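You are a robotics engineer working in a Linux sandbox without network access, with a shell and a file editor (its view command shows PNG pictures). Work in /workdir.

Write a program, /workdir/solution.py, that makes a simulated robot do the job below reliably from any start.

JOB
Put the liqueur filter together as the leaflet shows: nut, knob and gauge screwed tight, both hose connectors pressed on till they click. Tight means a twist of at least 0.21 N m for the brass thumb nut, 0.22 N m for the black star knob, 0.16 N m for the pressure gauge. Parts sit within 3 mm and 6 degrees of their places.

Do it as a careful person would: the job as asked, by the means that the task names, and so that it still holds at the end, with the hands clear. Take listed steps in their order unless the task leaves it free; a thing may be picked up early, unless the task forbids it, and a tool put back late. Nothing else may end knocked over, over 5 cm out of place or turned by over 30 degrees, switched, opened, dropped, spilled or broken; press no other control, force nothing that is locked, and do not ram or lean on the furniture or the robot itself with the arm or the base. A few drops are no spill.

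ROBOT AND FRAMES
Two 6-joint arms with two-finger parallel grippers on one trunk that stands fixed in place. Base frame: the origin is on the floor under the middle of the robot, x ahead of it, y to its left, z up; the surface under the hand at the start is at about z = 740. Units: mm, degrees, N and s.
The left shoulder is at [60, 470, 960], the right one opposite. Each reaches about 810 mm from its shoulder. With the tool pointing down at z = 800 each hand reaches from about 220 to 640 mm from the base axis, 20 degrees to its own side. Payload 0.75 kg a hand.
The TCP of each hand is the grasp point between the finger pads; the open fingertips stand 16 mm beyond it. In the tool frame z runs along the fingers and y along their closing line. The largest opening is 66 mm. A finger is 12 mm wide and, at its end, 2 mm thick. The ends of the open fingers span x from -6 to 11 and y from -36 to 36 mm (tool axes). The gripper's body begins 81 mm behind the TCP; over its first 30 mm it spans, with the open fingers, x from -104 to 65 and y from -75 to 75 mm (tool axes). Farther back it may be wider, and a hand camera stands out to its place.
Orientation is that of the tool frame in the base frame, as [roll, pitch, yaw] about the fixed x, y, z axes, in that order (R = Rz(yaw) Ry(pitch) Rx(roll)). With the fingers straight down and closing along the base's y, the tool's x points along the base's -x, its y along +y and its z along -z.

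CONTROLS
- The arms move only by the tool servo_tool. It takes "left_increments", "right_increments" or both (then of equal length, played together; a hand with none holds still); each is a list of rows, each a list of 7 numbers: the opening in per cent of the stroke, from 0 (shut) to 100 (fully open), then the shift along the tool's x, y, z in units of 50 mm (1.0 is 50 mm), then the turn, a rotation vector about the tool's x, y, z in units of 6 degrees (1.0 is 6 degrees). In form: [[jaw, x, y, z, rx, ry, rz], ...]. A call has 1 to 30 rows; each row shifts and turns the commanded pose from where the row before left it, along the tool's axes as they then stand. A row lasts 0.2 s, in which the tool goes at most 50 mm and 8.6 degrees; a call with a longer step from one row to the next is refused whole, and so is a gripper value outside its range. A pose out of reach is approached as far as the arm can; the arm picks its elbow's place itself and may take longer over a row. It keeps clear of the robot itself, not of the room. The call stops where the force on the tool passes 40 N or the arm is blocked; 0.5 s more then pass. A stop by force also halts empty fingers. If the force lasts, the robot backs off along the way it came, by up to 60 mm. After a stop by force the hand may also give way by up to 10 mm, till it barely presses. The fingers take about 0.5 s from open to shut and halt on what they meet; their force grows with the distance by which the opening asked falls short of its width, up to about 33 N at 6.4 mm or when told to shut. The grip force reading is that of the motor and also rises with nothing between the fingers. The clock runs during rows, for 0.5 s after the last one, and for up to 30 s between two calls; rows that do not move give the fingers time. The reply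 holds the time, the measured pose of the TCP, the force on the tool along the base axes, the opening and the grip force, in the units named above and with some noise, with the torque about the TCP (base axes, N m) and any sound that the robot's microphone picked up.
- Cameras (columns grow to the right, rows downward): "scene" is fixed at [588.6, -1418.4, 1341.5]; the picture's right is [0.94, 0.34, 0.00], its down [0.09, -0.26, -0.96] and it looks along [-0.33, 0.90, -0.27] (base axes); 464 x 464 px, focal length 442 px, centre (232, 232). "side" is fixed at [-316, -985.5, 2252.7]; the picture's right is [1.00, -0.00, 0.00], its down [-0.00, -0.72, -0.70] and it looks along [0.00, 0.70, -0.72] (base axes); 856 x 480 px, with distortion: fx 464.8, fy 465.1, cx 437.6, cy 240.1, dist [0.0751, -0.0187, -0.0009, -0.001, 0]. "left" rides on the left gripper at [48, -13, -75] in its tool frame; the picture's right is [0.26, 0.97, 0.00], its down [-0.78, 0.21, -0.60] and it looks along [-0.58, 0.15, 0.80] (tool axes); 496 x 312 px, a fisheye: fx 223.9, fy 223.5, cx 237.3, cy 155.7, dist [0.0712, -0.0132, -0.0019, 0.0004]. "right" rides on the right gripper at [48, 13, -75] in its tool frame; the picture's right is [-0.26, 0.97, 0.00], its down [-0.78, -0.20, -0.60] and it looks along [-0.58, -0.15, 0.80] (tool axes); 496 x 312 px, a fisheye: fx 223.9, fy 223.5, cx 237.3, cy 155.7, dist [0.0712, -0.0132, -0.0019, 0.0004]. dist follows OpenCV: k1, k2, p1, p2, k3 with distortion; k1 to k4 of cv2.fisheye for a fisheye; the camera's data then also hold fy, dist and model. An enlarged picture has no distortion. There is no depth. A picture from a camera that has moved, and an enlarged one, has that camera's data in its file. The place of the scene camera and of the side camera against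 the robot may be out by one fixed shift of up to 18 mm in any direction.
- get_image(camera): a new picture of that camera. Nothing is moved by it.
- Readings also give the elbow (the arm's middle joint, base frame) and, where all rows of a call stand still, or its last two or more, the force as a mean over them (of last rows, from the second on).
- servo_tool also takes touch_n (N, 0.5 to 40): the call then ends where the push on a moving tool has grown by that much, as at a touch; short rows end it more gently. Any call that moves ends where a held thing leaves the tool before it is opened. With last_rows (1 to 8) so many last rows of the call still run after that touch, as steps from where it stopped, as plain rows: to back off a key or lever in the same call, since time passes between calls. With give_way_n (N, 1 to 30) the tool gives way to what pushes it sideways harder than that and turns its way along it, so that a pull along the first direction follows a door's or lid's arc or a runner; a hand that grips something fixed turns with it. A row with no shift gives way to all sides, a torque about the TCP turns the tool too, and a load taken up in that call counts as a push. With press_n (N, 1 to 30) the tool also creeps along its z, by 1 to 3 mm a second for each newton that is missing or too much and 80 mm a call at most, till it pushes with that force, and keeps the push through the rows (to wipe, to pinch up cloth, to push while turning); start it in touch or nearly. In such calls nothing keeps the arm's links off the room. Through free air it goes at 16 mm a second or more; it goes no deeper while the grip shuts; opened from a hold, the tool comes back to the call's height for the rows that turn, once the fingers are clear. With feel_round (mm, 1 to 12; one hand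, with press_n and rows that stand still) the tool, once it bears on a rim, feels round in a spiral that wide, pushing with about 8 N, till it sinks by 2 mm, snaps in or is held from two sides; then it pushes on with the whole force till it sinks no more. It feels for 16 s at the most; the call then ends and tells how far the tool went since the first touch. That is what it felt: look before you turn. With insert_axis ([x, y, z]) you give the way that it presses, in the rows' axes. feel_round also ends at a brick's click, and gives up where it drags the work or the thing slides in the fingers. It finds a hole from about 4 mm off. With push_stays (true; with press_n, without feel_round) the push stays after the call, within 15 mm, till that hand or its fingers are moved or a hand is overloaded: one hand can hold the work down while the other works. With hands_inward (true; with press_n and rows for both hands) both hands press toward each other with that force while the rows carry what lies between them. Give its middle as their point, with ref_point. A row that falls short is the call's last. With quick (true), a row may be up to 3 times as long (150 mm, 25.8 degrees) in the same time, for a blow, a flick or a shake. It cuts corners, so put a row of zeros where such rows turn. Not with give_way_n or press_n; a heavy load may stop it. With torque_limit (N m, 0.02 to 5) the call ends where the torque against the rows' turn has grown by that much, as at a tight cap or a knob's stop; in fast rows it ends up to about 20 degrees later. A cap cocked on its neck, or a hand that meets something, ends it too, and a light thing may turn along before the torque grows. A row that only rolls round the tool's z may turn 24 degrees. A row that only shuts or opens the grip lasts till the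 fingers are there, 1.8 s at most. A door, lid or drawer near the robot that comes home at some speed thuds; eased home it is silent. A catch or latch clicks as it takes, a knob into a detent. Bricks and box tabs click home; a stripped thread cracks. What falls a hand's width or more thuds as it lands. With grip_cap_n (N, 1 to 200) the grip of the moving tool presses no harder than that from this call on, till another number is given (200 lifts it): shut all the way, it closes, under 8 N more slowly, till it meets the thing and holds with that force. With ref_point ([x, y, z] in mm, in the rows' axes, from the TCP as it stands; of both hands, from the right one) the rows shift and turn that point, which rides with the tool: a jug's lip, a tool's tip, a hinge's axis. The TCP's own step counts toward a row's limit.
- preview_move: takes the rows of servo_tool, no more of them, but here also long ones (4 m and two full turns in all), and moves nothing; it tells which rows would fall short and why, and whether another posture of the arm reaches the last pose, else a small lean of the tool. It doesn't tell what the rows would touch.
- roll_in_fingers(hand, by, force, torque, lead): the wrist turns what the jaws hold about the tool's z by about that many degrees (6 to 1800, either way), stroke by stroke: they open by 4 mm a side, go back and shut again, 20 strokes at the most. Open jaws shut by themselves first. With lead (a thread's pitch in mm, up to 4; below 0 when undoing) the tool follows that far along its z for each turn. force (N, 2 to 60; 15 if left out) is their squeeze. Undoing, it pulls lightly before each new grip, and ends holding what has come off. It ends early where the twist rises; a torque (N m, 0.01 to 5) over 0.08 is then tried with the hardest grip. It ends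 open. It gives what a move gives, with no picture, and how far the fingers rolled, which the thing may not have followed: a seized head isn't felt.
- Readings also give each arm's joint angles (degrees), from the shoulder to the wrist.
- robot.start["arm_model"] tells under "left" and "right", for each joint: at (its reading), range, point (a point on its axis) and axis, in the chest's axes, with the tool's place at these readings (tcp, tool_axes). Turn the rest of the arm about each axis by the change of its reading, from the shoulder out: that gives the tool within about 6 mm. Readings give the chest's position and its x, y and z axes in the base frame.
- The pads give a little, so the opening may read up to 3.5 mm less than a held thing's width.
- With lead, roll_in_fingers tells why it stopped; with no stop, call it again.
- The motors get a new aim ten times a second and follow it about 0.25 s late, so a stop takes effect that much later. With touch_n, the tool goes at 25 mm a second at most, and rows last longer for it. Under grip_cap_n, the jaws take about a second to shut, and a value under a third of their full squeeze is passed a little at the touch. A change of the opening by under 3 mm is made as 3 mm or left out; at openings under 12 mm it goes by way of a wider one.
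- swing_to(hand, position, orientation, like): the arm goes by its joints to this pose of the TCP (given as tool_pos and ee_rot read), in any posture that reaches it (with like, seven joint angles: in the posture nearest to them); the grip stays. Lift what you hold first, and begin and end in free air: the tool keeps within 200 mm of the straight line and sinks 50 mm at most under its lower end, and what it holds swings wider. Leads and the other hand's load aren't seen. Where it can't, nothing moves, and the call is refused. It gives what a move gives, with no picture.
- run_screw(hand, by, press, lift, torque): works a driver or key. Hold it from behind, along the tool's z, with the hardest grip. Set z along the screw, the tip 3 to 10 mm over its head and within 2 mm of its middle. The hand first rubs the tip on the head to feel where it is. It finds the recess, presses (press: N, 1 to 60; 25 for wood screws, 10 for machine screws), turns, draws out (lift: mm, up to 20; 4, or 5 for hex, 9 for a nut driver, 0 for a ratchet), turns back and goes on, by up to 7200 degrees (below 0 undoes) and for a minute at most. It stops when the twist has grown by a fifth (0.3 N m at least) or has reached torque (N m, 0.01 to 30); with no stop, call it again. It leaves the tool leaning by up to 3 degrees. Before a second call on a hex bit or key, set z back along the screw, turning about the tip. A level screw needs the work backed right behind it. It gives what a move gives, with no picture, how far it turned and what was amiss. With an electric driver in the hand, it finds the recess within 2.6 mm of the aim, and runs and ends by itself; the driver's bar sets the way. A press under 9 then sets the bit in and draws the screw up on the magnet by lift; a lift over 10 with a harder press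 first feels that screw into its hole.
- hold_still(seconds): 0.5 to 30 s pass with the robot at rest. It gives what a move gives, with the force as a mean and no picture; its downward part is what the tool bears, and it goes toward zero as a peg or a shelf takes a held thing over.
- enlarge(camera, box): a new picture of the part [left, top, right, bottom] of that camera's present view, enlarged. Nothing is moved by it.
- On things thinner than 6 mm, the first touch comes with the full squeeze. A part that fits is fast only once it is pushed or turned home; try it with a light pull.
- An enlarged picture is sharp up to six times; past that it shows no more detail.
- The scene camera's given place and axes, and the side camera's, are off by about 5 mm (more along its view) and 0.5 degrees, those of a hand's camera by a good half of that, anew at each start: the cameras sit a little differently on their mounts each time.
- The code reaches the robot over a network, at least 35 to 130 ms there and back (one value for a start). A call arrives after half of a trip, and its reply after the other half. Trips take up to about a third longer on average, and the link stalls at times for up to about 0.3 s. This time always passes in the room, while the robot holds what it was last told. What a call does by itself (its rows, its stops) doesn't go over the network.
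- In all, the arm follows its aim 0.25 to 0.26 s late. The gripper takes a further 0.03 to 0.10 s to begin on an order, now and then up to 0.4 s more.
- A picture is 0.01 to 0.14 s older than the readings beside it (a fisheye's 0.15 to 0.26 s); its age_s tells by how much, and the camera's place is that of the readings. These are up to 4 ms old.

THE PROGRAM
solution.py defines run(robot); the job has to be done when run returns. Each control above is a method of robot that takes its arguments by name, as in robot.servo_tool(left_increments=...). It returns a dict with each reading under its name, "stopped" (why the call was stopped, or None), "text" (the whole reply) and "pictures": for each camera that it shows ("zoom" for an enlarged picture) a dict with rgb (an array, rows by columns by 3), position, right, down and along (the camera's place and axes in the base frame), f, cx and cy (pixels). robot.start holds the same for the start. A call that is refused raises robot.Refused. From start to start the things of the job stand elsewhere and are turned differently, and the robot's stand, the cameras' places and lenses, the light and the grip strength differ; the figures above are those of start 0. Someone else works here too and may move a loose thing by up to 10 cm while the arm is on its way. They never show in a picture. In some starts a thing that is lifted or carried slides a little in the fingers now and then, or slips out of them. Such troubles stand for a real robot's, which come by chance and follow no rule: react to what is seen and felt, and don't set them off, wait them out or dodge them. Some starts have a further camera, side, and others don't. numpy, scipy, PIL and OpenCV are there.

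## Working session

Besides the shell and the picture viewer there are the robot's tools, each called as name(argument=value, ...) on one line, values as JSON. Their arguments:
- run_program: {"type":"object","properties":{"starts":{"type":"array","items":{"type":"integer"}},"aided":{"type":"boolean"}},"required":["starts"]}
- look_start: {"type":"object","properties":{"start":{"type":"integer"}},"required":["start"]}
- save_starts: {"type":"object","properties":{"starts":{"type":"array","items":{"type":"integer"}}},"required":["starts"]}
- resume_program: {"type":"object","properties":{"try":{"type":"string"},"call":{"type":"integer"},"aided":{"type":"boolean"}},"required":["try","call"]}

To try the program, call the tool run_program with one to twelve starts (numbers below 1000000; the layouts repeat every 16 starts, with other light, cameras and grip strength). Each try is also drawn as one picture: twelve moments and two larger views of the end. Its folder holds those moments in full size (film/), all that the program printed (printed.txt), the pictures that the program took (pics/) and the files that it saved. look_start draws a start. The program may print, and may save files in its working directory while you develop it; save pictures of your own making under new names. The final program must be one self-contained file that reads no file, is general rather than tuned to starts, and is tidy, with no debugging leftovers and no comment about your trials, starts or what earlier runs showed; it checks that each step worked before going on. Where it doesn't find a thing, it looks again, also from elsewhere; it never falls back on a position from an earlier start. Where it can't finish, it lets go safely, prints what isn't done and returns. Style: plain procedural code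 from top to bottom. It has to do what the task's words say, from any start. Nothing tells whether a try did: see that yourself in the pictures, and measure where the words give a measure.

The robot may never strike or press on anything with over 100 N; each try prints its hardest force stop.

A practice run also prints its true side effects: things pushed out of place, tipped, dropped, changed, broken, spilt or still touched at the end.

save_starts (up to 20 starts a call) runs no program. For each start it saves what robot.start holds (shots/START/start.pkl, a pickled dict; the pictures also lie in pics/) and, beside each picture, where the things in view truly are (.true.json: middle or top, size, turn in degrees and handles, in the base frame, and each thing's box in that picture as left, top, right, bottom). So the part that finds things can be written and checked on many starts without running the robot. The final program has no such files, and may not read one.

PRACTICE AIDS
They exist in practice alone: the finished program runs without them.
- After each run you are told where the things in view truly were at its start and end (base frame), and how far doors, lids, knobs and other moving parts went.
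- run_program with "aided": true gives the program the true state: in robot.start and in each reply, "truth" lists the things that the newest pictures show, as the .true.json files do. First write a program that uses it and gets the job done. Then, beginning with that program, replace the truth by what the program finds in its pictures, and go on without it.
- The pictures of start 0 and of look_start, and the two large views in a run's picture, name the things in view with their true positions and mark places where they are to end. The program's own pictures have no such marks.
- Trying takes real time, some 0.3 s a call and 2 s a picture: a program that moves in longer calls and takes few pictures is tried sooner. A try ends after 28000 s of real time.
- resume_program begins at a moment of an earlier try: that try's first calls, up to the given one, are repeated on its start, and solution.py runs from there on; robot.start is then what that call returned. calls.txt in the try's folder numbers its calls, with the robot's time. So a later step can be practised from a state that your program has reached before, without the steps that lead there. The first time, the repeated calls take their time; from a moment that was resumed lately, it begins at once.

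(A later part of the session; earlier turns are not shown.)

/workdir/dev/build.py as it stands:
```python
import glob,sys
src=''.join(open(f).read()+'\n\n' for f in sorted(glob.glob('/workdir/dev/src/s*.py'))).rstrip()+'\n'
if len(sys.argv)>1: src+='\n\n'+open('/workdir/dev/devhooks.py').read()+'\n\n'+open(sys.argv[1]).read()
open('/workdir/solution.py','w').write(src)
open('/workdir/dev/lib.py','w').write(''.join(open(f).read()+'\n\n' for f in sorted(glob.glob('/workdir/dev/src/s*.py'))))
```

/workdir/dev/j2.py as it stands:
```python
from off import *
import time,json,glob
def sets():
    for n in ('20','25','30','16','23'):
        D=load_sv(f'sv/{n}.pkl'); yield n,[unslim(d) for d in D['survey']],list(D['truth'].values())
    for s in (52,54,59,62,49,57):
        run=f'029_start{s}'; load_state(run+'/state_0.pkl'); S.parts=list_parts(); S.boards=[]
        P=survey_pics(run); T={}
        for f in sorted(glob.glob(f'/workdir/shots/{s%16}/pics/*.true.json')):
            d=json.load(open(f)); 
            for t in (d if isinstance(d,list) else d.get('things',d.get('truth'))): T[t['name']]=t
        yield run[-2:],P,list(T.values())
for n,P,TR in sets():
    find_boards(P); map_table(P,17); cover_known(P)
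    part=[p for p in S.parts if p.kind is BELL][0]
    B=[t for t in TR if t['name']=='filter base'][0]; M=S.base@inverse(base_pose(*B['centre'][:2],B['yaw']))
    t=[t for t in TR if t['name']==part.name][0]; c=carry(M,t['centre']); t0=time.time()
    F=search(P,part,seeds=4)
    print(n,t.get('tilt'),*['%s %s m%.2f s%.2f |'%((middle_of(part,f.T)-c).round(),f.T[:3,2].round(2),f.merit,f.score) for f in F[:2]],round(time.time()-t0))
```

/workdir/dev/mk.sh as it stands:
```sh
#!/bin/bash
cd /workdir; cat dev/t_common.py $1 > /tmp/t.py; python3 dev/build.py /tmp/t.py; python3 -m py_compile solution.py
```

```bash
cd /workdir/dev; cat src/s9_fit.py; cat t_full.py t_common.py devhooks.py
```

```text
# ---------------------------------------------------------------- putting a part in its place

def thread_on(arm, site, top, mouth=0.0):
    """Gets the held part's hole over a pin, which it meets at that height: by feel, if it doesn't slip on at once."""
    line_up(arm, site, top + 3.5, mouth)
    if creep(arm, (top - 10 - height(arm, site)) * UP, 1.3, touch_n=7):
        creep(arm, -7 * UP, 1.3)
    if height(arm, site) > top - 3.5 and astray(arm, site, mouth) < 4:
        feel_for_hole(arm)
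    return height(arm, site) < top - 2.5 and astray(arm, site, mouth) < 4.5


def slide_down(arm, site, to):
    """Lowers the held part along its pin to a height, or till it bears on something. Tells how far short it stays."""
    lower(arm, site.at(to), 9)
    return height(arm, site) - to


def slide_past(arm, site, top, to):
    """Lowers the held part to a height, past an edge that may hold it up."""
    return slide_down(arm, site, to) < 15 or thread_on(arm, site, top) and slide_down(arm, site, to) < 15


def put_on(arm, site):
    """Brings the held part down on its pin. Tells whether it went on."""
    kind, seat = arm.held.kind, arm.held.place[2]
    if kind is RING:
        glide(arm, site.at(seat + site.drop + 14), 15)
        line_up(arm, site, seat + site.drop + 4)
        creep(arm, (seat + site.drop - 5 - height(arm, site)) * UP, 1.0, touch_n=7)
        return True
    if kind in (DISC, NUT):
        line_up(arm, site, ROD_TOP + 4, within=1.2)
        return (slide_past(arm, site, ROD_TOP, SHOULDER + 12) and thread_on(arm, site, SHOULDER)
                and slide_down(arm, site, seat + site.drop) < 12)
    if kind is BELL:
        slide_down(arm, site, BOSS + 95)
        line_up(arm, site, BOSS + 86, within=1.0)
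        return (slide_past(arm, site, BOSS + 70, ROD_TOP - 84) and thread_on(arm, site, ROD_TOP - 96, 96)
                and slide_down(arm, site, seat - 2) < 7)
    return thread_on(arm, site, ROD_TOP if kind is KNOB else PLATE + 12)


def note_fitted(part, z=None):
    """Keeps track of what is on the base: a part at that height of its pin, or off it."""
    part.fitted, part.at = z is not None, np.array([*part.place[:2], z or 0.0])
    S.stack = 10.0 * sum(known.fitted and known.kind is DISC for known in S.parts)
    S.bell_on = any(known.fitted and known.kind is BELL for known in S.parts)
    move_base(S.base)


def set_on(grip):
    """Puts the held part on its pin and lets go. Tells whether that could be done with this grip."""
    arm, part = grip.arm, grip.arm.held
    for _ in range(3):
        site = hover(arm, grip)
        if site is None:
            return False
        went_on, z = put_on(arm, site), height(arm, site)
        if went_on:
            note_fitted(part, z if part.kind in (NUT, KNOB, GAUGE, PLUG) else part.place[2])
            let_go(arm, max(40, part.hover - z))
            return True
        rise(arm, part.hover - z, 12)
    return False


def deliver(part):
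    """Brings a part from the table to its pin, by way of another grip if need be."""
    for _ in range(5):
        plan = take(part)
        if plan.stop is None and set_on(plan.grip):
            return
        part.shunned += [(plan.grip.arm.name, plan.grip.lean)] * (plan.stop is None)
        put_down(plan.grip.arm, plan.stop)
    raise Trouble("it would not go on")


def see_on_pin(arm, part, heights):
    """A part's pose on the base, looked for at several heights of its pin, and askew."""
    starts = [S.base @ upright([*part.place[:2], z]) for z in heights]
    askew = pose(about_y(6), [4, 0, 3]) if part.kind is RING else pose(about_y(2.5), [1, 0, 2])
    starts += [starts[0] @ pose(about_z(way), 0) @ askew for way in range(0, 360, 45)]
    pic = closeup(arm, np.vstack([body(part, T) for T in starts]), 10)
    doubt, alike = (3, 3, 8, 1.5, 1.5, 3), part.kind.two_sided
    seen = max((fit_part([pic], part, T, (3, 2, 1.5, 1, 0.7), doubt) for T in starts), key=lambda seen: seen.merit if alike else seen.edges)
    if not alike:
        seen = polish([pic], part, seen, doubt)
    return seen.T if seen.score > 0.36 and (seen.merit > 0.08 if alike else seen.edges > 0.2) else None


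def sightings_of(part, above=0.0):
    """A part's pose against its place, as seen from one side after another."""
    arm, seat, cameras = S.busy, part.place[2], []
    marks = body(part, S.base @ upright(part.place))
    for k in range(3):
        if k or length(tool(arm)[:3, 3] - marks.mean(0)) > 170 or clear_view(arm, tool(arm), marks, photo(arm)) < 0.7:
            arm = look_down_on(marks, 120, S.arms, cameras) or arm
        cameras.append((tool(arm) @ eye(arm))[:3, 3])
        sight_base(arm)
        T = see_on_pin(arm, part, np.arange(seat, seat + above + 5, 4))
        if T is not None:
            yield inverse(S.base @ upright(part.place)) @ T


def sits_right(part, above=0.0):
    """Looks whether a part sits in its place, or on its pin at most that far above it."""
    return any(length(off[:2, 3]) < 3 and -4 < off[2, 3] < 3.5 + above and angle(off[:3, 2], UP) < 5 + above / 2
               for off in sightings_of(part, above))


def nudge(ring, side):
    """Pushes the ring against the boss from one side, with the shut fingers."""
    room, tips = surroundings(ring), np.array([[x, y, 16] for x in (-3.5, 7.5) for y in (-2.5, 2.5)])
    corners = pose(pointing(np.repeat(HEADINGS, 7), np.tile([-50, -35, -20, 0, 20, 35, 50], len(HEADINGS))), 0)
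    reach = carry(corners, tips)
    middle = reach.mean(1)
    poses = shifted(corners, S.base[:3, 3] - middle + side * (29 - ((reach - middle[:, None]) @ side).min(1))[:, None])
    poses[:, 2, 3] = S.base[2, 3] + ring.place[2] + 3 - reach[..., 2].min(1)
    best = cheapest([Bag(arm=arm, width=2, cost=0) for arm in S.arms], lambda grip: best_way(
        grip, room, poses, lambda poses: [poses] + [shifted(poses, 13 * side + up * UP) for up in (0, 20, 45)], [(0, 3, 0)]))
    if best is None:
        raise Trouble("no way was found to push it into its seat")
    arm, end = best.grip.arm, best.ways[0].T
    take_turn(arm)
    arm.jaw = 0.0
    travel(arm, shifted(end, 13 * side + 45 * UP))
    glide(arm, shifted(end, 13 * side), 8)
    settle(arm, shifted(end, 13 * side), 1.5, high=1.0, axis=UP)
    glide(arm, end, 2, free=False, touch_n=8)
    glide(arm, shifted(end, 13 * side + 45 * UP), 12)


def seat_ring(ring):
    """Pushes the ring over while it hangs on the boss."""
    for _ in range(4):
        off = next(sightings_of(ring), None)
        if off is None:
            break
        low_side = off[:3, 3] + 25 * off[:3, 2]
        if length(low_side[:2]) < 2.4 and off[2, 3] < 2.5:
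            return
        nudge(ring, S.base[:3, :3] @ unit(low_side * [1, 1, 0]))
    raise Trouble("it doesn't go into its seat")


# ---------------------------------------------------------------- screwing and pressing

def way_in(grip, room, poses):
    return best_way(grip, room, poses, lambda poses: [backed(poses, back) for back in (0, 12, 30, LOOK)], ((16, 3, 0), (LET_GO, 2, 2)))


def plan_turning(part):
    """The grip with which a part on its thread is best turned, the run of headings and the way in."""
    room, T, best = surroundings(part), S.base @ upright(part.place), None
    for least, extra in ((4.5, 0), (1.5, 4)):
        for lean in (0, 8, -8, 16, -16, 24, -24, 34, -34, 45, -45):
            for arm in S.arms:
                cost = extra + abs(lean) / 6 + 2 * bool(lean)
                if best is None or best.cost > cost:
                    grip = grip_at(arm, *part.kind.regrip, lean, ahead=abs(lean) / 20)
                    first, last = turning_arc(arm, room, T, grip.G, grip.width, least)
                    way = last - first > 20 and way_in(grip, room, around(T, grip.G, np.arange(first, last + 1, 3)))
                    if way and (best is None or best.cost > cost + 250 / (last - first - 12)):
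                        best = Bag(grip=grip, first=first, last=last, way=way, cost=cost + 250 / (last - first - 12))
    if best is None:
        raise Trouble("no way was found to turn it")
    return best


def reach_round(part, grip, way, z=None):
    """Brings the open fingers round a part on its pin, as if it were at that height. Gives the pose they are set for."""
    arm, seat, before = grip.arm, part.place[2], S.base
    take_turn(arm)
    arm.jaw = way.opening
    travel(arm, backed(way.T, LOOK), rest=3)
    sight_base(arm)
    goal = S.base @ inverse(before) @ way.T
    if gap(goal, way.T)[0] > 8:
        raise Trouble("the base has moved")
    glide(arm, backed(goal, 25), rest=3)
    T = see_on_pin(arm, part, (seat, seat + 4, seat + 8))
    if T is None:
        raise Trouble("it isn't on its pin")
    held_at = carry(T, grip.z * UP)
    T = pose(S.base[:3, :3], [*held_at[:2], T[2, 3] if z is None else S.base[2, 3] + z])
    goal = nearest_turn(T, grip.G, goal)
    glide(arm, goal, 7)
    return T


def turn(arm, grip, degrees, pace, **options):
    """Turns the hand clockwise, as seen from above, about the axis of the part between its fingers."""
    here, steps = tool(arm), np.linspace(0, degrees, int(abs(degrees) / pace) + 2)[1:]
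    if grip.lean == 0:
        return send(arm, [arm.aim @ pose(about_z(step), 0) for step in steps], **options)
    centre = carry(here, grip.G[:3, 3])
    return follow(arm, [joints_for(arm, turned(here, about_z(-step), centre)) for step in steps], rest=0, free=False, **options)


def twist(arm, grip):
    """The clockwise twist on the part between the fingers, with the joints' friction in it."""
    lever, axis = arm.read[:3, :3] @ grip.G[:3, 3], arm.read[:3, :3] @ grip.G[:3, 2]
    return (arm.torque - np.cross(lever, arm.force) / 1000) @ axis


def tighten(arm, grip, run, need, idle):
    """Turns on in small steps, that far at most. Tells whether the twist, less the idle one, rose well over what is needed."""
    twists = []
    for _ in range(int(min(run, 45) / 2.5)):
        turn(arm, grip, 2.5, 3)
        twists.append(twist(arm, grip) - idle)
        if len(twists) > 1 and min(twists[-2:]) > 1.3 * need + 0.02:
            return True
    return len(twists) > 8 and np.median(twists[-5:]) > 1.15 * need


def screw(part):
    """Turns a part down its thread, stroke by stroke, till it is tight under two separate grips."""
    plan = plan_turning(part)
    grip, arm = plan.grip, plan.grip.arm
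    seat = reach_round(part, grip, plan.way, part.place[2])
    set_jaw(arm, grip.width + LET_GO)

    def run_left():
        return (bearing((inverse(seat) @ tool(arm) @ grip.G)[:3, 0]) - plan.first + 10) % 360 - 10

    idles, total, snug, firm = [0.08], 0.0, False, 0
    while firm < 2 and total < 3300:
        turn(arm, grip, run_left() - (min(plan.last - plan.first, 70 if snug else 360)), 8 if grip.lean else 22)
        settle(arm, around(seat, grip.G, np.array([plan.first + run_left()]))[0], 1.0)
        set_jaw(arm, 0, 3)
        if not holding(arm, grip):
            raise Trouble("it isn't between the fingers")
        weigh(arm, 4)
        run = run_left()
        if snug or turn(arm, grip, run, 6 if grip.lean else 12, torque_limit=0.1):
            tight = tighten(arm, grip, run_left() + 4, part.kind.tight, np.median(idles))
            snug, firm = tight or not snug or twist(arm, grip) > np.median(idles) + 0.08, tight * (firm + 1)
        else:
            idles.append(np.clip(twist(arm, grip), 0.04, 0.14))
        total += max(run - run_left(), 20)
        weigh(arm, -4)
        set_jaw(arm, grip.width + LET_GO)
    leave(arm)
    if firm < 2:
        raise Trouble("it did not get tight")
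    note_fitted(part, part.place[2])


def press_home(part):
    """Takes a connector by its barb and pushes straight down, harder and harder, till it clicks."""
    room = surroundings(part)
    options = [grip_at(arm, *PLUG.regrip, lean) for lean in (0, 10, -10, 20, -20, 30, -30, 45) for arm in S.arms]
    best = cheapest(options, lambda grip: way_in(grip, room, around(part.T, grip.G)))
    if best is None:
        raise Trouble("no way was found to press it on")
    grip, arm = best.grip, best.grip.arm
    T = reach_round(part, grip, best.ways[0])
    settle(arm, nearest_turn(T, grip.G, tool(arm)), 1.0)
    set_jaw(arm, 0, 4)
    if not holding(arm, grip):
        raise Trouble("it isn't between the fingers")
    barb, clicks = carry(inverse(tool(arm)) @ T, grip.z * UP) * [1, 0, 1], S.clicks
    steer(arm, barb, carry(S.base, part.place), 0.7, tries=3)
    for push in (6, 10, 14, 18, 22, 25, 28, 31, 33, 34, 34):
        if S.clicks > clicks or bear(arm, push):
            break
    relax(arm)
    steer(arm, barb, carry(S.base, part.place), 1.0, tries=2)
    set_jaw(arm, grip.width + LET_GO)
    leave(arm)
    if S.clicks == part.clicks:
        raise Trouble("it did not click")
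    note_fitted(part, part.place[2])


# ---------------------------------------------------------------- the job

def free_hands():
    """Puts down whatever is held and gets the working hand clear."""
    arm = S.busy
    if arm and arm.held:
        lift_clear(arm, 20)
        put_down(arm)
    elif arm:
        relax(arm)
        if arm.jaw == 0:
            set_jaw(arm, arm.width + LET_GO)
        leave(arm)


def take_stock(part):
    """After a trouble: finds out anew where the base is, and whether the part is on its pin."""
    x, y = S.base[:2, 3]
    find_base([(x, y)] + BASE_PLACES)
    if part.fitted or part.T is None and part.near is not None and length(part.near[:2] - carry(S.base, part.place)[:2]) < 45:
        loose = 8.0 * (part.kind in (NUT, KNOB, GAUGE, PLUG))
        note_fitted(part, part.place[2] + loose / 2)
        if not sits_right(part, loose):
            part.T, part.near = None, carry(S.base, part.place)
            note_fitted(part)


def fit_in(part):
    if not part.fitted:
        part.clicks = S.clicks
        deliver(part)
    if part.kind is RING:
        seat_ring(part)
    elif part.kind is PLUG:
        press_home(part)
    elif part.kind in (NUT, KNOB, GAUGE):
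        screw(part)
    if not sits_right(part):
        raise Trouble("it doesn't sit in its place")


def persist(step, mend, *things):
    """Tries a step several times over, and sets things straight between the tries."""
    for tries_left in range(5, -1, -1):
        try:
            if tries_left < 5:
                free_hands()
                mend(*things)
            return step(*things)
        except (Trouble, S.robot.Refused):
            if not tries_left:
                raise


def get_ready():
    find_base(BASE_PLACES)
    calibrate()
    survey(overlook())
    for part in S.parts:
        if part.T is None and part.kind is BELL:
            find_again(part, None)


def stand_clear():
    free_hands()
    for arm in S.arms:
        park(arm)


def run(robot):
    begin(robot)
    to_do = list(S.parts)
    try:
        persist(get_ready, lambda: None)
        while to_do:
            persist(fit_in, take_stock, to_do[0])
            to_do.pop(0)
    except (Trouble, robot.Refused) as trouble:
        print("Not done: %s (%s)." % (", ".join(part.name for part in to_do), trouble))
    try:
        persist(stand_clear, lambda: None)
    except (Trouble, robot.Refused) as trouble:
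        print("The hands are not clear (%s)." % trouble)
def run(robot): full(robot)
def true_on_base(part):
    if not S.truth0: return
    T=peek(S.base[:3,3]+UP*80,110) or []; B=[t for t in T if t['name']=='filter base']; c=[t for t in T if t['name']==part.name]
    if B and c:
        M=inverse(base_pose(*B[0]['centre'][:2],B[0]['yaw'])); t=min(c,key=lambda t:length(carry(M,t['centre'])-part.place-UP*5))
        log('TRUE',part.name,(carry(M,t['centre'])-UP*part.kind.bulk[-1][1]/2).round(1),'tilt',t['tilt'],'yaw',t['yaw'],'base',B[0]['centre'],B[0]['yaw'])
    else: log('TRUE',part.name,'not seen')
def idx(part): return [p is part for p in S.parts].index(True)
def hook(name,after=None,before=None):
    G=globals(); f0=G[name]
    def w(*a,**k):
        if before: before(*a)
        r=f0(*a,**k)
        if after: after(r,*a)
        return r
    G[name]=w
def _ti(s,*a): Exception.__init__(s,*a); log('TROUBLE',*a,_chain())
Trouble.__init__=_ti
real_run=run
def hooks():
    trace()
    def done(r,part):
        true_on_base(part); k=idx(part); log('DONE',k,part.name,round(S.reply['t'])); S.next=k+1; save_state(str(k+1))
    hook('fit_in',done)
    def seen(T,arm,part,hs):
        log('PIN',part.name,f'm{BEST[0]:.2f} s{BEST[1]:.2f}',None if T is None else ((carry(inverse(S.base),T[:3,3])-part.place).round(1),round(angle(T[:3,2],UP),1)),'' if T is None else err(part,T)); shot('pin',part.kind.shape,T)
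    hook('see_on_pin',seen)
    hook('put_on',lambda r,arm,site:(log('PUT',r,round(height(arm,site),1),'drop',site.drop),true_on_base(arm.held)))
    hook('plan_turning',lambda p,part:log('TURN',p.grip.arm.name,p.grip.lean,p.first,p.last))
    def tw(r,arm,grip):
        extra=''
        if S.truth0 and 'tighten' in _chain()+_sys._getframe(2).f_code.co_name:
            part=S.parts[S.next]; T=peek(S.base[:3,3]+UP*80,110) or []; c=[t for t in T if t['name']==part.name]; B=[t for t in T if t['name']=='filter base']
            if c and B: extra='yaw %.0f z %.0f base %.0f'%(c[0]['yaw'],c[0]['centre'][2],B[0]['yaw'])
        log('TWIST %.2f'%r,'q6 %.2f'%(-arm.torque@arm.read[:3,2]),'hand %.1f'%bearing((tool(arm)@grip.G)[:3,0]),'T',arm.torque,'F',arm.force,extra)
    hook('twist',tw)
    hook('tighten',lambda r,arm,grip,run,need,idle:log('TIGHT',r,round(run),round(idle,2)))
    hook('find_again',lambda r,part,near:log('FOUND',part.name,middle_of(part).round(),part.T[:3,2].round(2)))
    hook('nudge',lambda r,ring,side:(log('NUDGE',S.base[:3,:3].T@side),true_on_base(ring)))
    hook('deliver',lambda r,part:save_state('on%d'%idx(part)))
def _begin(robot,b=begin):
    b(Counted(robot)); S.fixed={k:{a:b for a,b in v.items() if a!='rgb'} for k,v in robot.start['pictures'].items()}
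    S.truth0=robot.start.get('truth'); S.next=0
def full(robot):
    globals()['begin']=_begin
    def ready(r):
        log('SURVEY',S.reply['t'],[p.name for p in S.parts if p.T is None]); save_state('0'); hooks()
    hook('get_ready',ready)
    real_run(robot); log('END',S.reply['t'])
def resume(robot,path,upto=14):
    load_state(robot,path); hooks()
    for part in S.parts[S.next:upto]: persist(fit_in,take_stock,part)
    persist(stand_clear,lambda:None); log('END',S.reply['t'])
import pickle, time, os
np.set_printoptions(suppress=True, precision=2, linewidth=200)
def log(*a): print(*a, file=open('log.txt','a'))
def truth(name, reply=None):
    return [t for t in (reply or S.robot.start)['truth'] if t['name'] == name]
def slim(pic):
    return {k: (v.name if k == 'arm' else v) for k, v in vars(pic).items() if k not in ('soft', 'covered', 'tone')}
class Counted:
    def __init__(s, robot, n=0): s.r, s.n, s.start = robot, n, robot.start
    def __getattr__(s, k):
        f = getattr(s.r, k)
        if k == 'Refused': return f
        def g(*a, **o):
            s.n += 1
            s.last = f(*a, **o)
            return s.last
        return g
def save_state(tag):
    d = {k: v for k, v in vars(S).items() if k not in ('robot', 'last')}
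    pickle.dump((d, S.robot.n), open('state_%s.pkl' % tag, 'wb')); log('STATE', tag, 'call', S.robot.n)
def load_state(robot, path):
    d, n = pickle.load(open('/workdir/runs/' + path, 'rb')); vars(S).update(d); S.robot = Counted(robot, n)
    for p, q in zip(S.parts, list_parts()): p.kind, p.place, p.hover, p.shunned = q.kind, q.place, q.hover, []
KEPT = []
def keep(tag, pic, **more):
    n = len(KEPT); KEPT.append(tag)
    pickle.dump(dict(slim(pic), tag=tag, fix=pic.arm.fix.copy(), mount=pic.arm.mount, truth=S.reply.get('truth'), **more), open('k%03d_%s.pkl' % (n, tag), 'wb'))
    return pic
def say(tag, arm):
    r = S.reply
    log(tag, 'n', S.robot.n, 't', r['t'], 'stop', r['stopped'], 'pos', tool(arm)[:3, 3], 'F', arm.force, 'T', arm.torque, 'w', arm.width, 'g', r[arm.name + '_gripper_force'],
        {k: v for k, v in r.items() if not k.startswith(('left', 'right', 'chest')) and k not in ('t', 'stopped', 'text', 'pictures', 'truth', 'arm_model')} or '')
def peek(point, half=60, cam='scene'):
    c = S.fixed[cam]; d = np.array(point, float) - c['position']; z = d @ c['along']
    u, v, h = c['cx'] + c['f'] * (d @ c['right']) / z, c['cy'] + c['f'] * (d @ c['down']) / z, max(c['f'] * half / z, 25)
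    r = S.robot.enlarge(camera=cam, box=[int(u - h), int(v - h), int(u + h), int(v + h)])
    return r.get('truth')
import sys as _sys
def _chain():
    f=_sys._getframe(2); names=[]
    while f and len(names)<4:
        n=f.f_code.co_name
        if n not in ('follow','w','run','<module>','persist','_ti','full','resume','<lambda>'): names.append(n)
        if n=='run': break
        f=f.f_back
    return '<'.join(names[:3])
def truth_of(part,near):
    c=[t for t in (S.reply.get('truth') or []) if t['name']==part.name]
    return min(c,key=lambda t:length(t['centre']-near)) if c else None
def trace():
    G=globals(); s0=send
    def w(arm,aims,**o):
        try: r=s0(arm,aims,**o)
        except Trouble: log('SLIP',S.reply['stopped'],arm.width,S.reply.get('heard'),tool(arm)[:3,3].round()); raise
        R=S.reply; T=tool(arm)
        more={k:v for k,v in R.items() if not k.startswith(('left','right','chest')) and k not in ('t','stopped','text','pictures','truth','arm_model')}
        loc=carry(inverse(S.base),(T@arm.G if arm.held else T)[:3,3]) if S.base is not None else T[:3,3]
        log(f"  {S.robot.n} {R['t']:.0f}s {arm.name[0]} {_chain()} r{len(aims)} {'P' if arm.held else 'T'}{loc.round(1)} F{arm.force.round(0)} Tz{arm.torque@T[:3,2]:.2f} w{arm.width}",(r or '').replace('stopped in ','')[:90],{k:v for k,v in more.items() if not k.startswith('stop')} or '')
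        return r
    G['send']=w
    c0=closeup
    def c(arm,points,margin=6):
        p=c0(arm,points,margin); S.last=p; S.tr=S.robot.last.get('truth') or []; S.lastn=S.robot.n; return p
    G['closeup']=c
    def wrap_(name,after):
        f0=G[name]
        def w(*a,**k):
            r=f0(*a,**k); after(r,*a); return r
        G[name]=w
    def err(part,T):
        c=[t for t in S.tr if t['name']==part.name]; B=[t for t in S.tr if t['name']=='filter base']
        if not c: return ''
        t=min(c,key=lambda t:length(t['centre']-middle_of(part,T))); out=f"err{(middle_of(part,T)-t['centre']).round(1)} tilt {angle(T[:3,2],UP):.1f}/{t['tilt']}"
        if B: out+=f" true on base {carry(inverse(base_pose(*B[0]['centre'][:2],B[0]['yaw'])),t['centre']).round(1)}"
        return out
    def shot(tag,shape,T):
        p=S.last; im=np.ascontiguousarray(np.clip(p.rgb*1.2,0,255).astype(np.uint8))
        if T is not None:
            for u in outline(p,shape,T)[1]: cv2.circle(im,(int((u[0]-.5)*16),int((u[1]-.5)*16)),12,(0,255,0),-1,cv2.LINE_AA,4)
        cv2.imwrite('o%04d_%s.jpg'%(S.lastn,tag),im[...,::-1])
        pickle.dump(dict(pic=dict(slim(p),rgb=cv2.imencode('.png',p.rgb)[1]),arm=dict(vars(p.arm),open_view=None,held=p.arm.held and S.parts.index(p.arm.held) if 0 else None),T=T,truth=S.tr,base=S.base,boards=S.boards,stack=S.stack,bell=S.bell_on,
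            parts=[q.T for q in S.parts],held=[k for k,q in enumerate(S.parts) if q is p.arm.held]),open('o%04d_%s.p'%(S.lastn,tag),'wb'))
    G['shot']=shot; G['err']=err
    f0=fit_part; best=[0,0,0]
    def fp(*a):
        r=f0(*a)
        if best[2]!=S.robot.n: best[:]=0,0,S.robot.n
        if r.merit>best[0]: best[:2]=r.merit,r.score
        return r
    G['fit_part']=fp; G['BEST']=best
    def a1(r,arm,part): log(f'LOOK {part.name} m{best[0]:.2f} s{best[1]:.2f}', 'GONE' if r is None else f'moved{(middle_of(part,r)-middle_of(part)).round(1)} '+err(part,r)); shot('look',part.kind.shape,r)
    wrap_('look_closely',a1)
    def a2(r,arm): log(f'HAND {r} m{best[0]:.2f} s{best[1]:.2f} G{middle_of(arm.held,arm.G).round(1)} ax{arm.G[:3,2].round(3)}',err(arm.held,tool(arm)@arm.G)); shot('hand',arm.held.kind.shape,arm.G)
    wrap_('look_in_hand',a2)
    def a3(r,arm):
        B=[t for t in S.tr if t['name']=='filter base']
        log('BASE',None if r is None else (r[:3,3].round(1),round(bearing(r[:,0]),1),r[:2,2].round(3)),B and (B[0]['centre'],B[0]['yaw'])); shot('base',base_shape(True,S.stack,S.bell_on),r)
    wrap_('sight_base',a3)
    def a4(r,part,*a): log(f"PLAN {part.name} {r.grip.arm.name} lean {r.grip.lean} z{r.grip.z} open {r.ways[0].opening} cost {r.cost:.1f} stop {None if r.stop is None else (r.stop[:3,3].round(),r.stop[:3,2].round(1))}")
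    wrap_('plan_carry',a4)
JL=[]
def record():
    G=globals(); s0=send
    def w(arm,aims,**o):
        q0,a0=arm.q.copy(),backward(arm,arm.aim); r=s0(arm,aims,**o)
        JL.append(dict(arm=arm.name,q0=q0,a0=a0,aims=backward(arm,np.array(aims)),q=arm.q.copy(),stop=r,held=arm.held and arm.held.kind.name,t=S.reply['t'],F=arm.force,T=arm.torque,o=o,chain=_chain()))
        pickle.dump(JL,open('joints.pkl','wb')); return r
    G['send']=w
```

```bash
sleep 100; cat /tmp/c7.out; cd /workdir/dev; cat c7.py t_short.py
```

```text
16 17s rico:33/0(4,-4,-9) gawh:54/21
17 18s
18 20s disk:32/0(2,-1,-6)
19 16s plbl:45/18
20 19s diwh:59/16
21 18s diwh:48/25
from off import *
import glob,time
for n in sys.argv[1:] or [f[3:5] for f in sorted(glob.glob('sv/*.pkl'))]:
    D=load_sv(f'sv/{n}.pkl'); P=[unslim(d) for d in D['survey']]; t=time.time()
    B=[t for t in D['truth'].values() if t['name']=='filter base'][0]; M=S.base@inverse(base_pose(*B['centre'][:2],B['yaw']))
    runner={}; s0=lib.search
    def srch(pics,part,*a,**k):
        F=s0(pics,part,*a,**k); tt=[carry(M,t['centre']) for t in D['truth'].values() if t['name']==part.name]
        runner[part.name]=max([f.merit for f in F if min(length(middle_of(part,f.T)-c) for c in tt)>25]+[0]); return F
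    MER={}; a0=lib.adopt
    def ad(part,found):
        r=a0(part,found)
        if r: MER[id(part)]=max(f.merit for f in found if length(middle_of(part,f.T)-middle_of(part))<6)
        return r
    lib.adopt=ad; lib.search=srch; survey(P); lib.search=s0; lib.adopt=a0; out=f'{n} {time.time()-t:.0f}s'
    for p in S.parts:
        if p.T is None: out+=f' {p.colour[:3]}:NONE'; continue
        tt=min([t for t in D['truth'].values() if t['name']==p.name],key=lambda t:length(t['centre']-middle_of(p)))
        e=middle_of(p)-carry(M,tt['centre']); et=angle(p.T[:3,2],UP)-tt.get('tilt',0)
        bad=length(e[:2])>5.5 or abs(e[2])>4 or abs(et)>5; m=MER.get(id(p),0); r=runner[p.name]
        if bad or m<.33 or r>.14: out+=f' {p.kind.name[:2]}{p.colour[:2]}:{m*100:.0f}/{r*100:.0f}'+(f'({length(e[:2]):.0f},{e[2]:.0f},{et:.0f})' if bad else '')
    print(out,flush=True)
    pickle.dump((S.base,S.boards,[p.T for p in S.parts],S.bare,S.back),open(f'sv/w{n}.p','wb'))
def run(robot):
    globals()['begin']=_begin
    begin(robot)
    persist(get_ready,lambda:None)
    log('SURVEY',S.reply['t'],[p.name for p in S.parts if p.T is None]); save_state('0'); hooks()
    try:
        for k in (0,1,9,10,11,12,13):
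            S.next=k; persist(fit_in,take_stock,S.parts[k])
    except (Trouble,robot.Refused) as e: print('Not done',k,e)
    persist(stand_clear,lambda:None); log('END',S.reply['t'],[a.friction.round(2) for a in S.arms])
```

```bash
sleep 120; cat /tmp/c7.out; cd /workdir/dev; time python3 j2.py 2>&1 | tail -20
```

```text
16 17s rico:33/0(4,-4,-9) gawh:54/21
17 18s
18 20s disk:32/0(2,-1,-6)
19 16s plbl:45/18
20 19s diwh:59/16
21 18s diwh:48/25
23 17s
24 19s diwh:56/16 gawh:42/13(1,1,8)
25 20s
26 18s diwh:65/31
28 20s diwh:51/16 gawh:54/16
30 17s
31 18s knbl:46/6(6,1,0) gawh:47/19(6,0,0)
20 90 [-0. -0. -1.] [ 0.44  0.9  -0.  ] m0.40 s0.57 | [-0. -1. -1.] [ 0.44  0.9  -0.  ] m0.33 s0.48 | 8
25 0 [ 0. -1. -2.] [0.01 0.   1.  ] m0.34 s0.51 | [ 169. -464.  -35.] [1.   0.01 0.  ] m0.07 s0.36 | 8
30 90 [ 0.  0. -1.] [ 0.5   0.87 -0.  ] m0.33 s0.47 | [ 0.  0. -1.] [ 0.5   0.87 -0.  ] m0.33 s0.47 | 7
16 0 [ 1.  1. -2.] [-0.01 -0.    1.  ] m0.36 s0.61 | [141. 359. -35.] [-0.25 -0.97 -0.  ] m0.09 s0.32 | 5
23 0 [ 0. -0. -1.] [ 0. -0.  1.] m0.34 s0.50 | [ 0. -0. -1.] [ 0. -0.  1.] m0.34 s0.49 | 6
52 90 [ 0. -0. -2.] [ 0.44  0.9  -0.  ] m0.42 s0.59 | [-3. -2.  1.] [ 0.44  0.9  -0.01] m0.24 s0.39 | 9
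54 90 [-3.  3.  0.] [-0.91 -0.41  0.01] m0.33 s0.49 | [-4.  3.  0.] [-0.91 -0.41  0.01] m0.33 s0.50 | 7
59 90 [ 0.  1. -1.] [ 0.45  0.89 -0.  ] m0.37 s0.52 | [16. 33. -1.] [0.45 0.89 0.  ] m0.11 s0.32 | 8
62 90 [ 1. -1. -2.] [ 0.5   0.87 -0.  ] m0.41 s0.58 | [ 2. -1. -3.] [0.5  0.87 0.01] m0.41 s0.57 | 8
49 0 [ 1. -0. -1.] [-0.  0.  1.] m0.46 s0.66 | [ 1. -0. -1.] [-0.  0.  1.] m0.45 s0.66 | 7
57 0 [ 0. -1. -1.] [0.01 0.01 1.  ] m0.34 s0.51 | [149. 352. -38.] [-0.02  1.   -0.  ] m0.09 s0.31 | 8
real	1m31.593s
user	1m30.888s
sys	0m0.540s
```

```bash
cd /workdir; dev/mk.sh dev/t_full.py; tail -3 solution.py
```

```text
    for part in S.parts[S.next:upto]: persist(fit_in,take_stock,part)
    persist(stand_clear,lambda:None); log('END',S.reply['t'])
def run(robot): full(robot)
```

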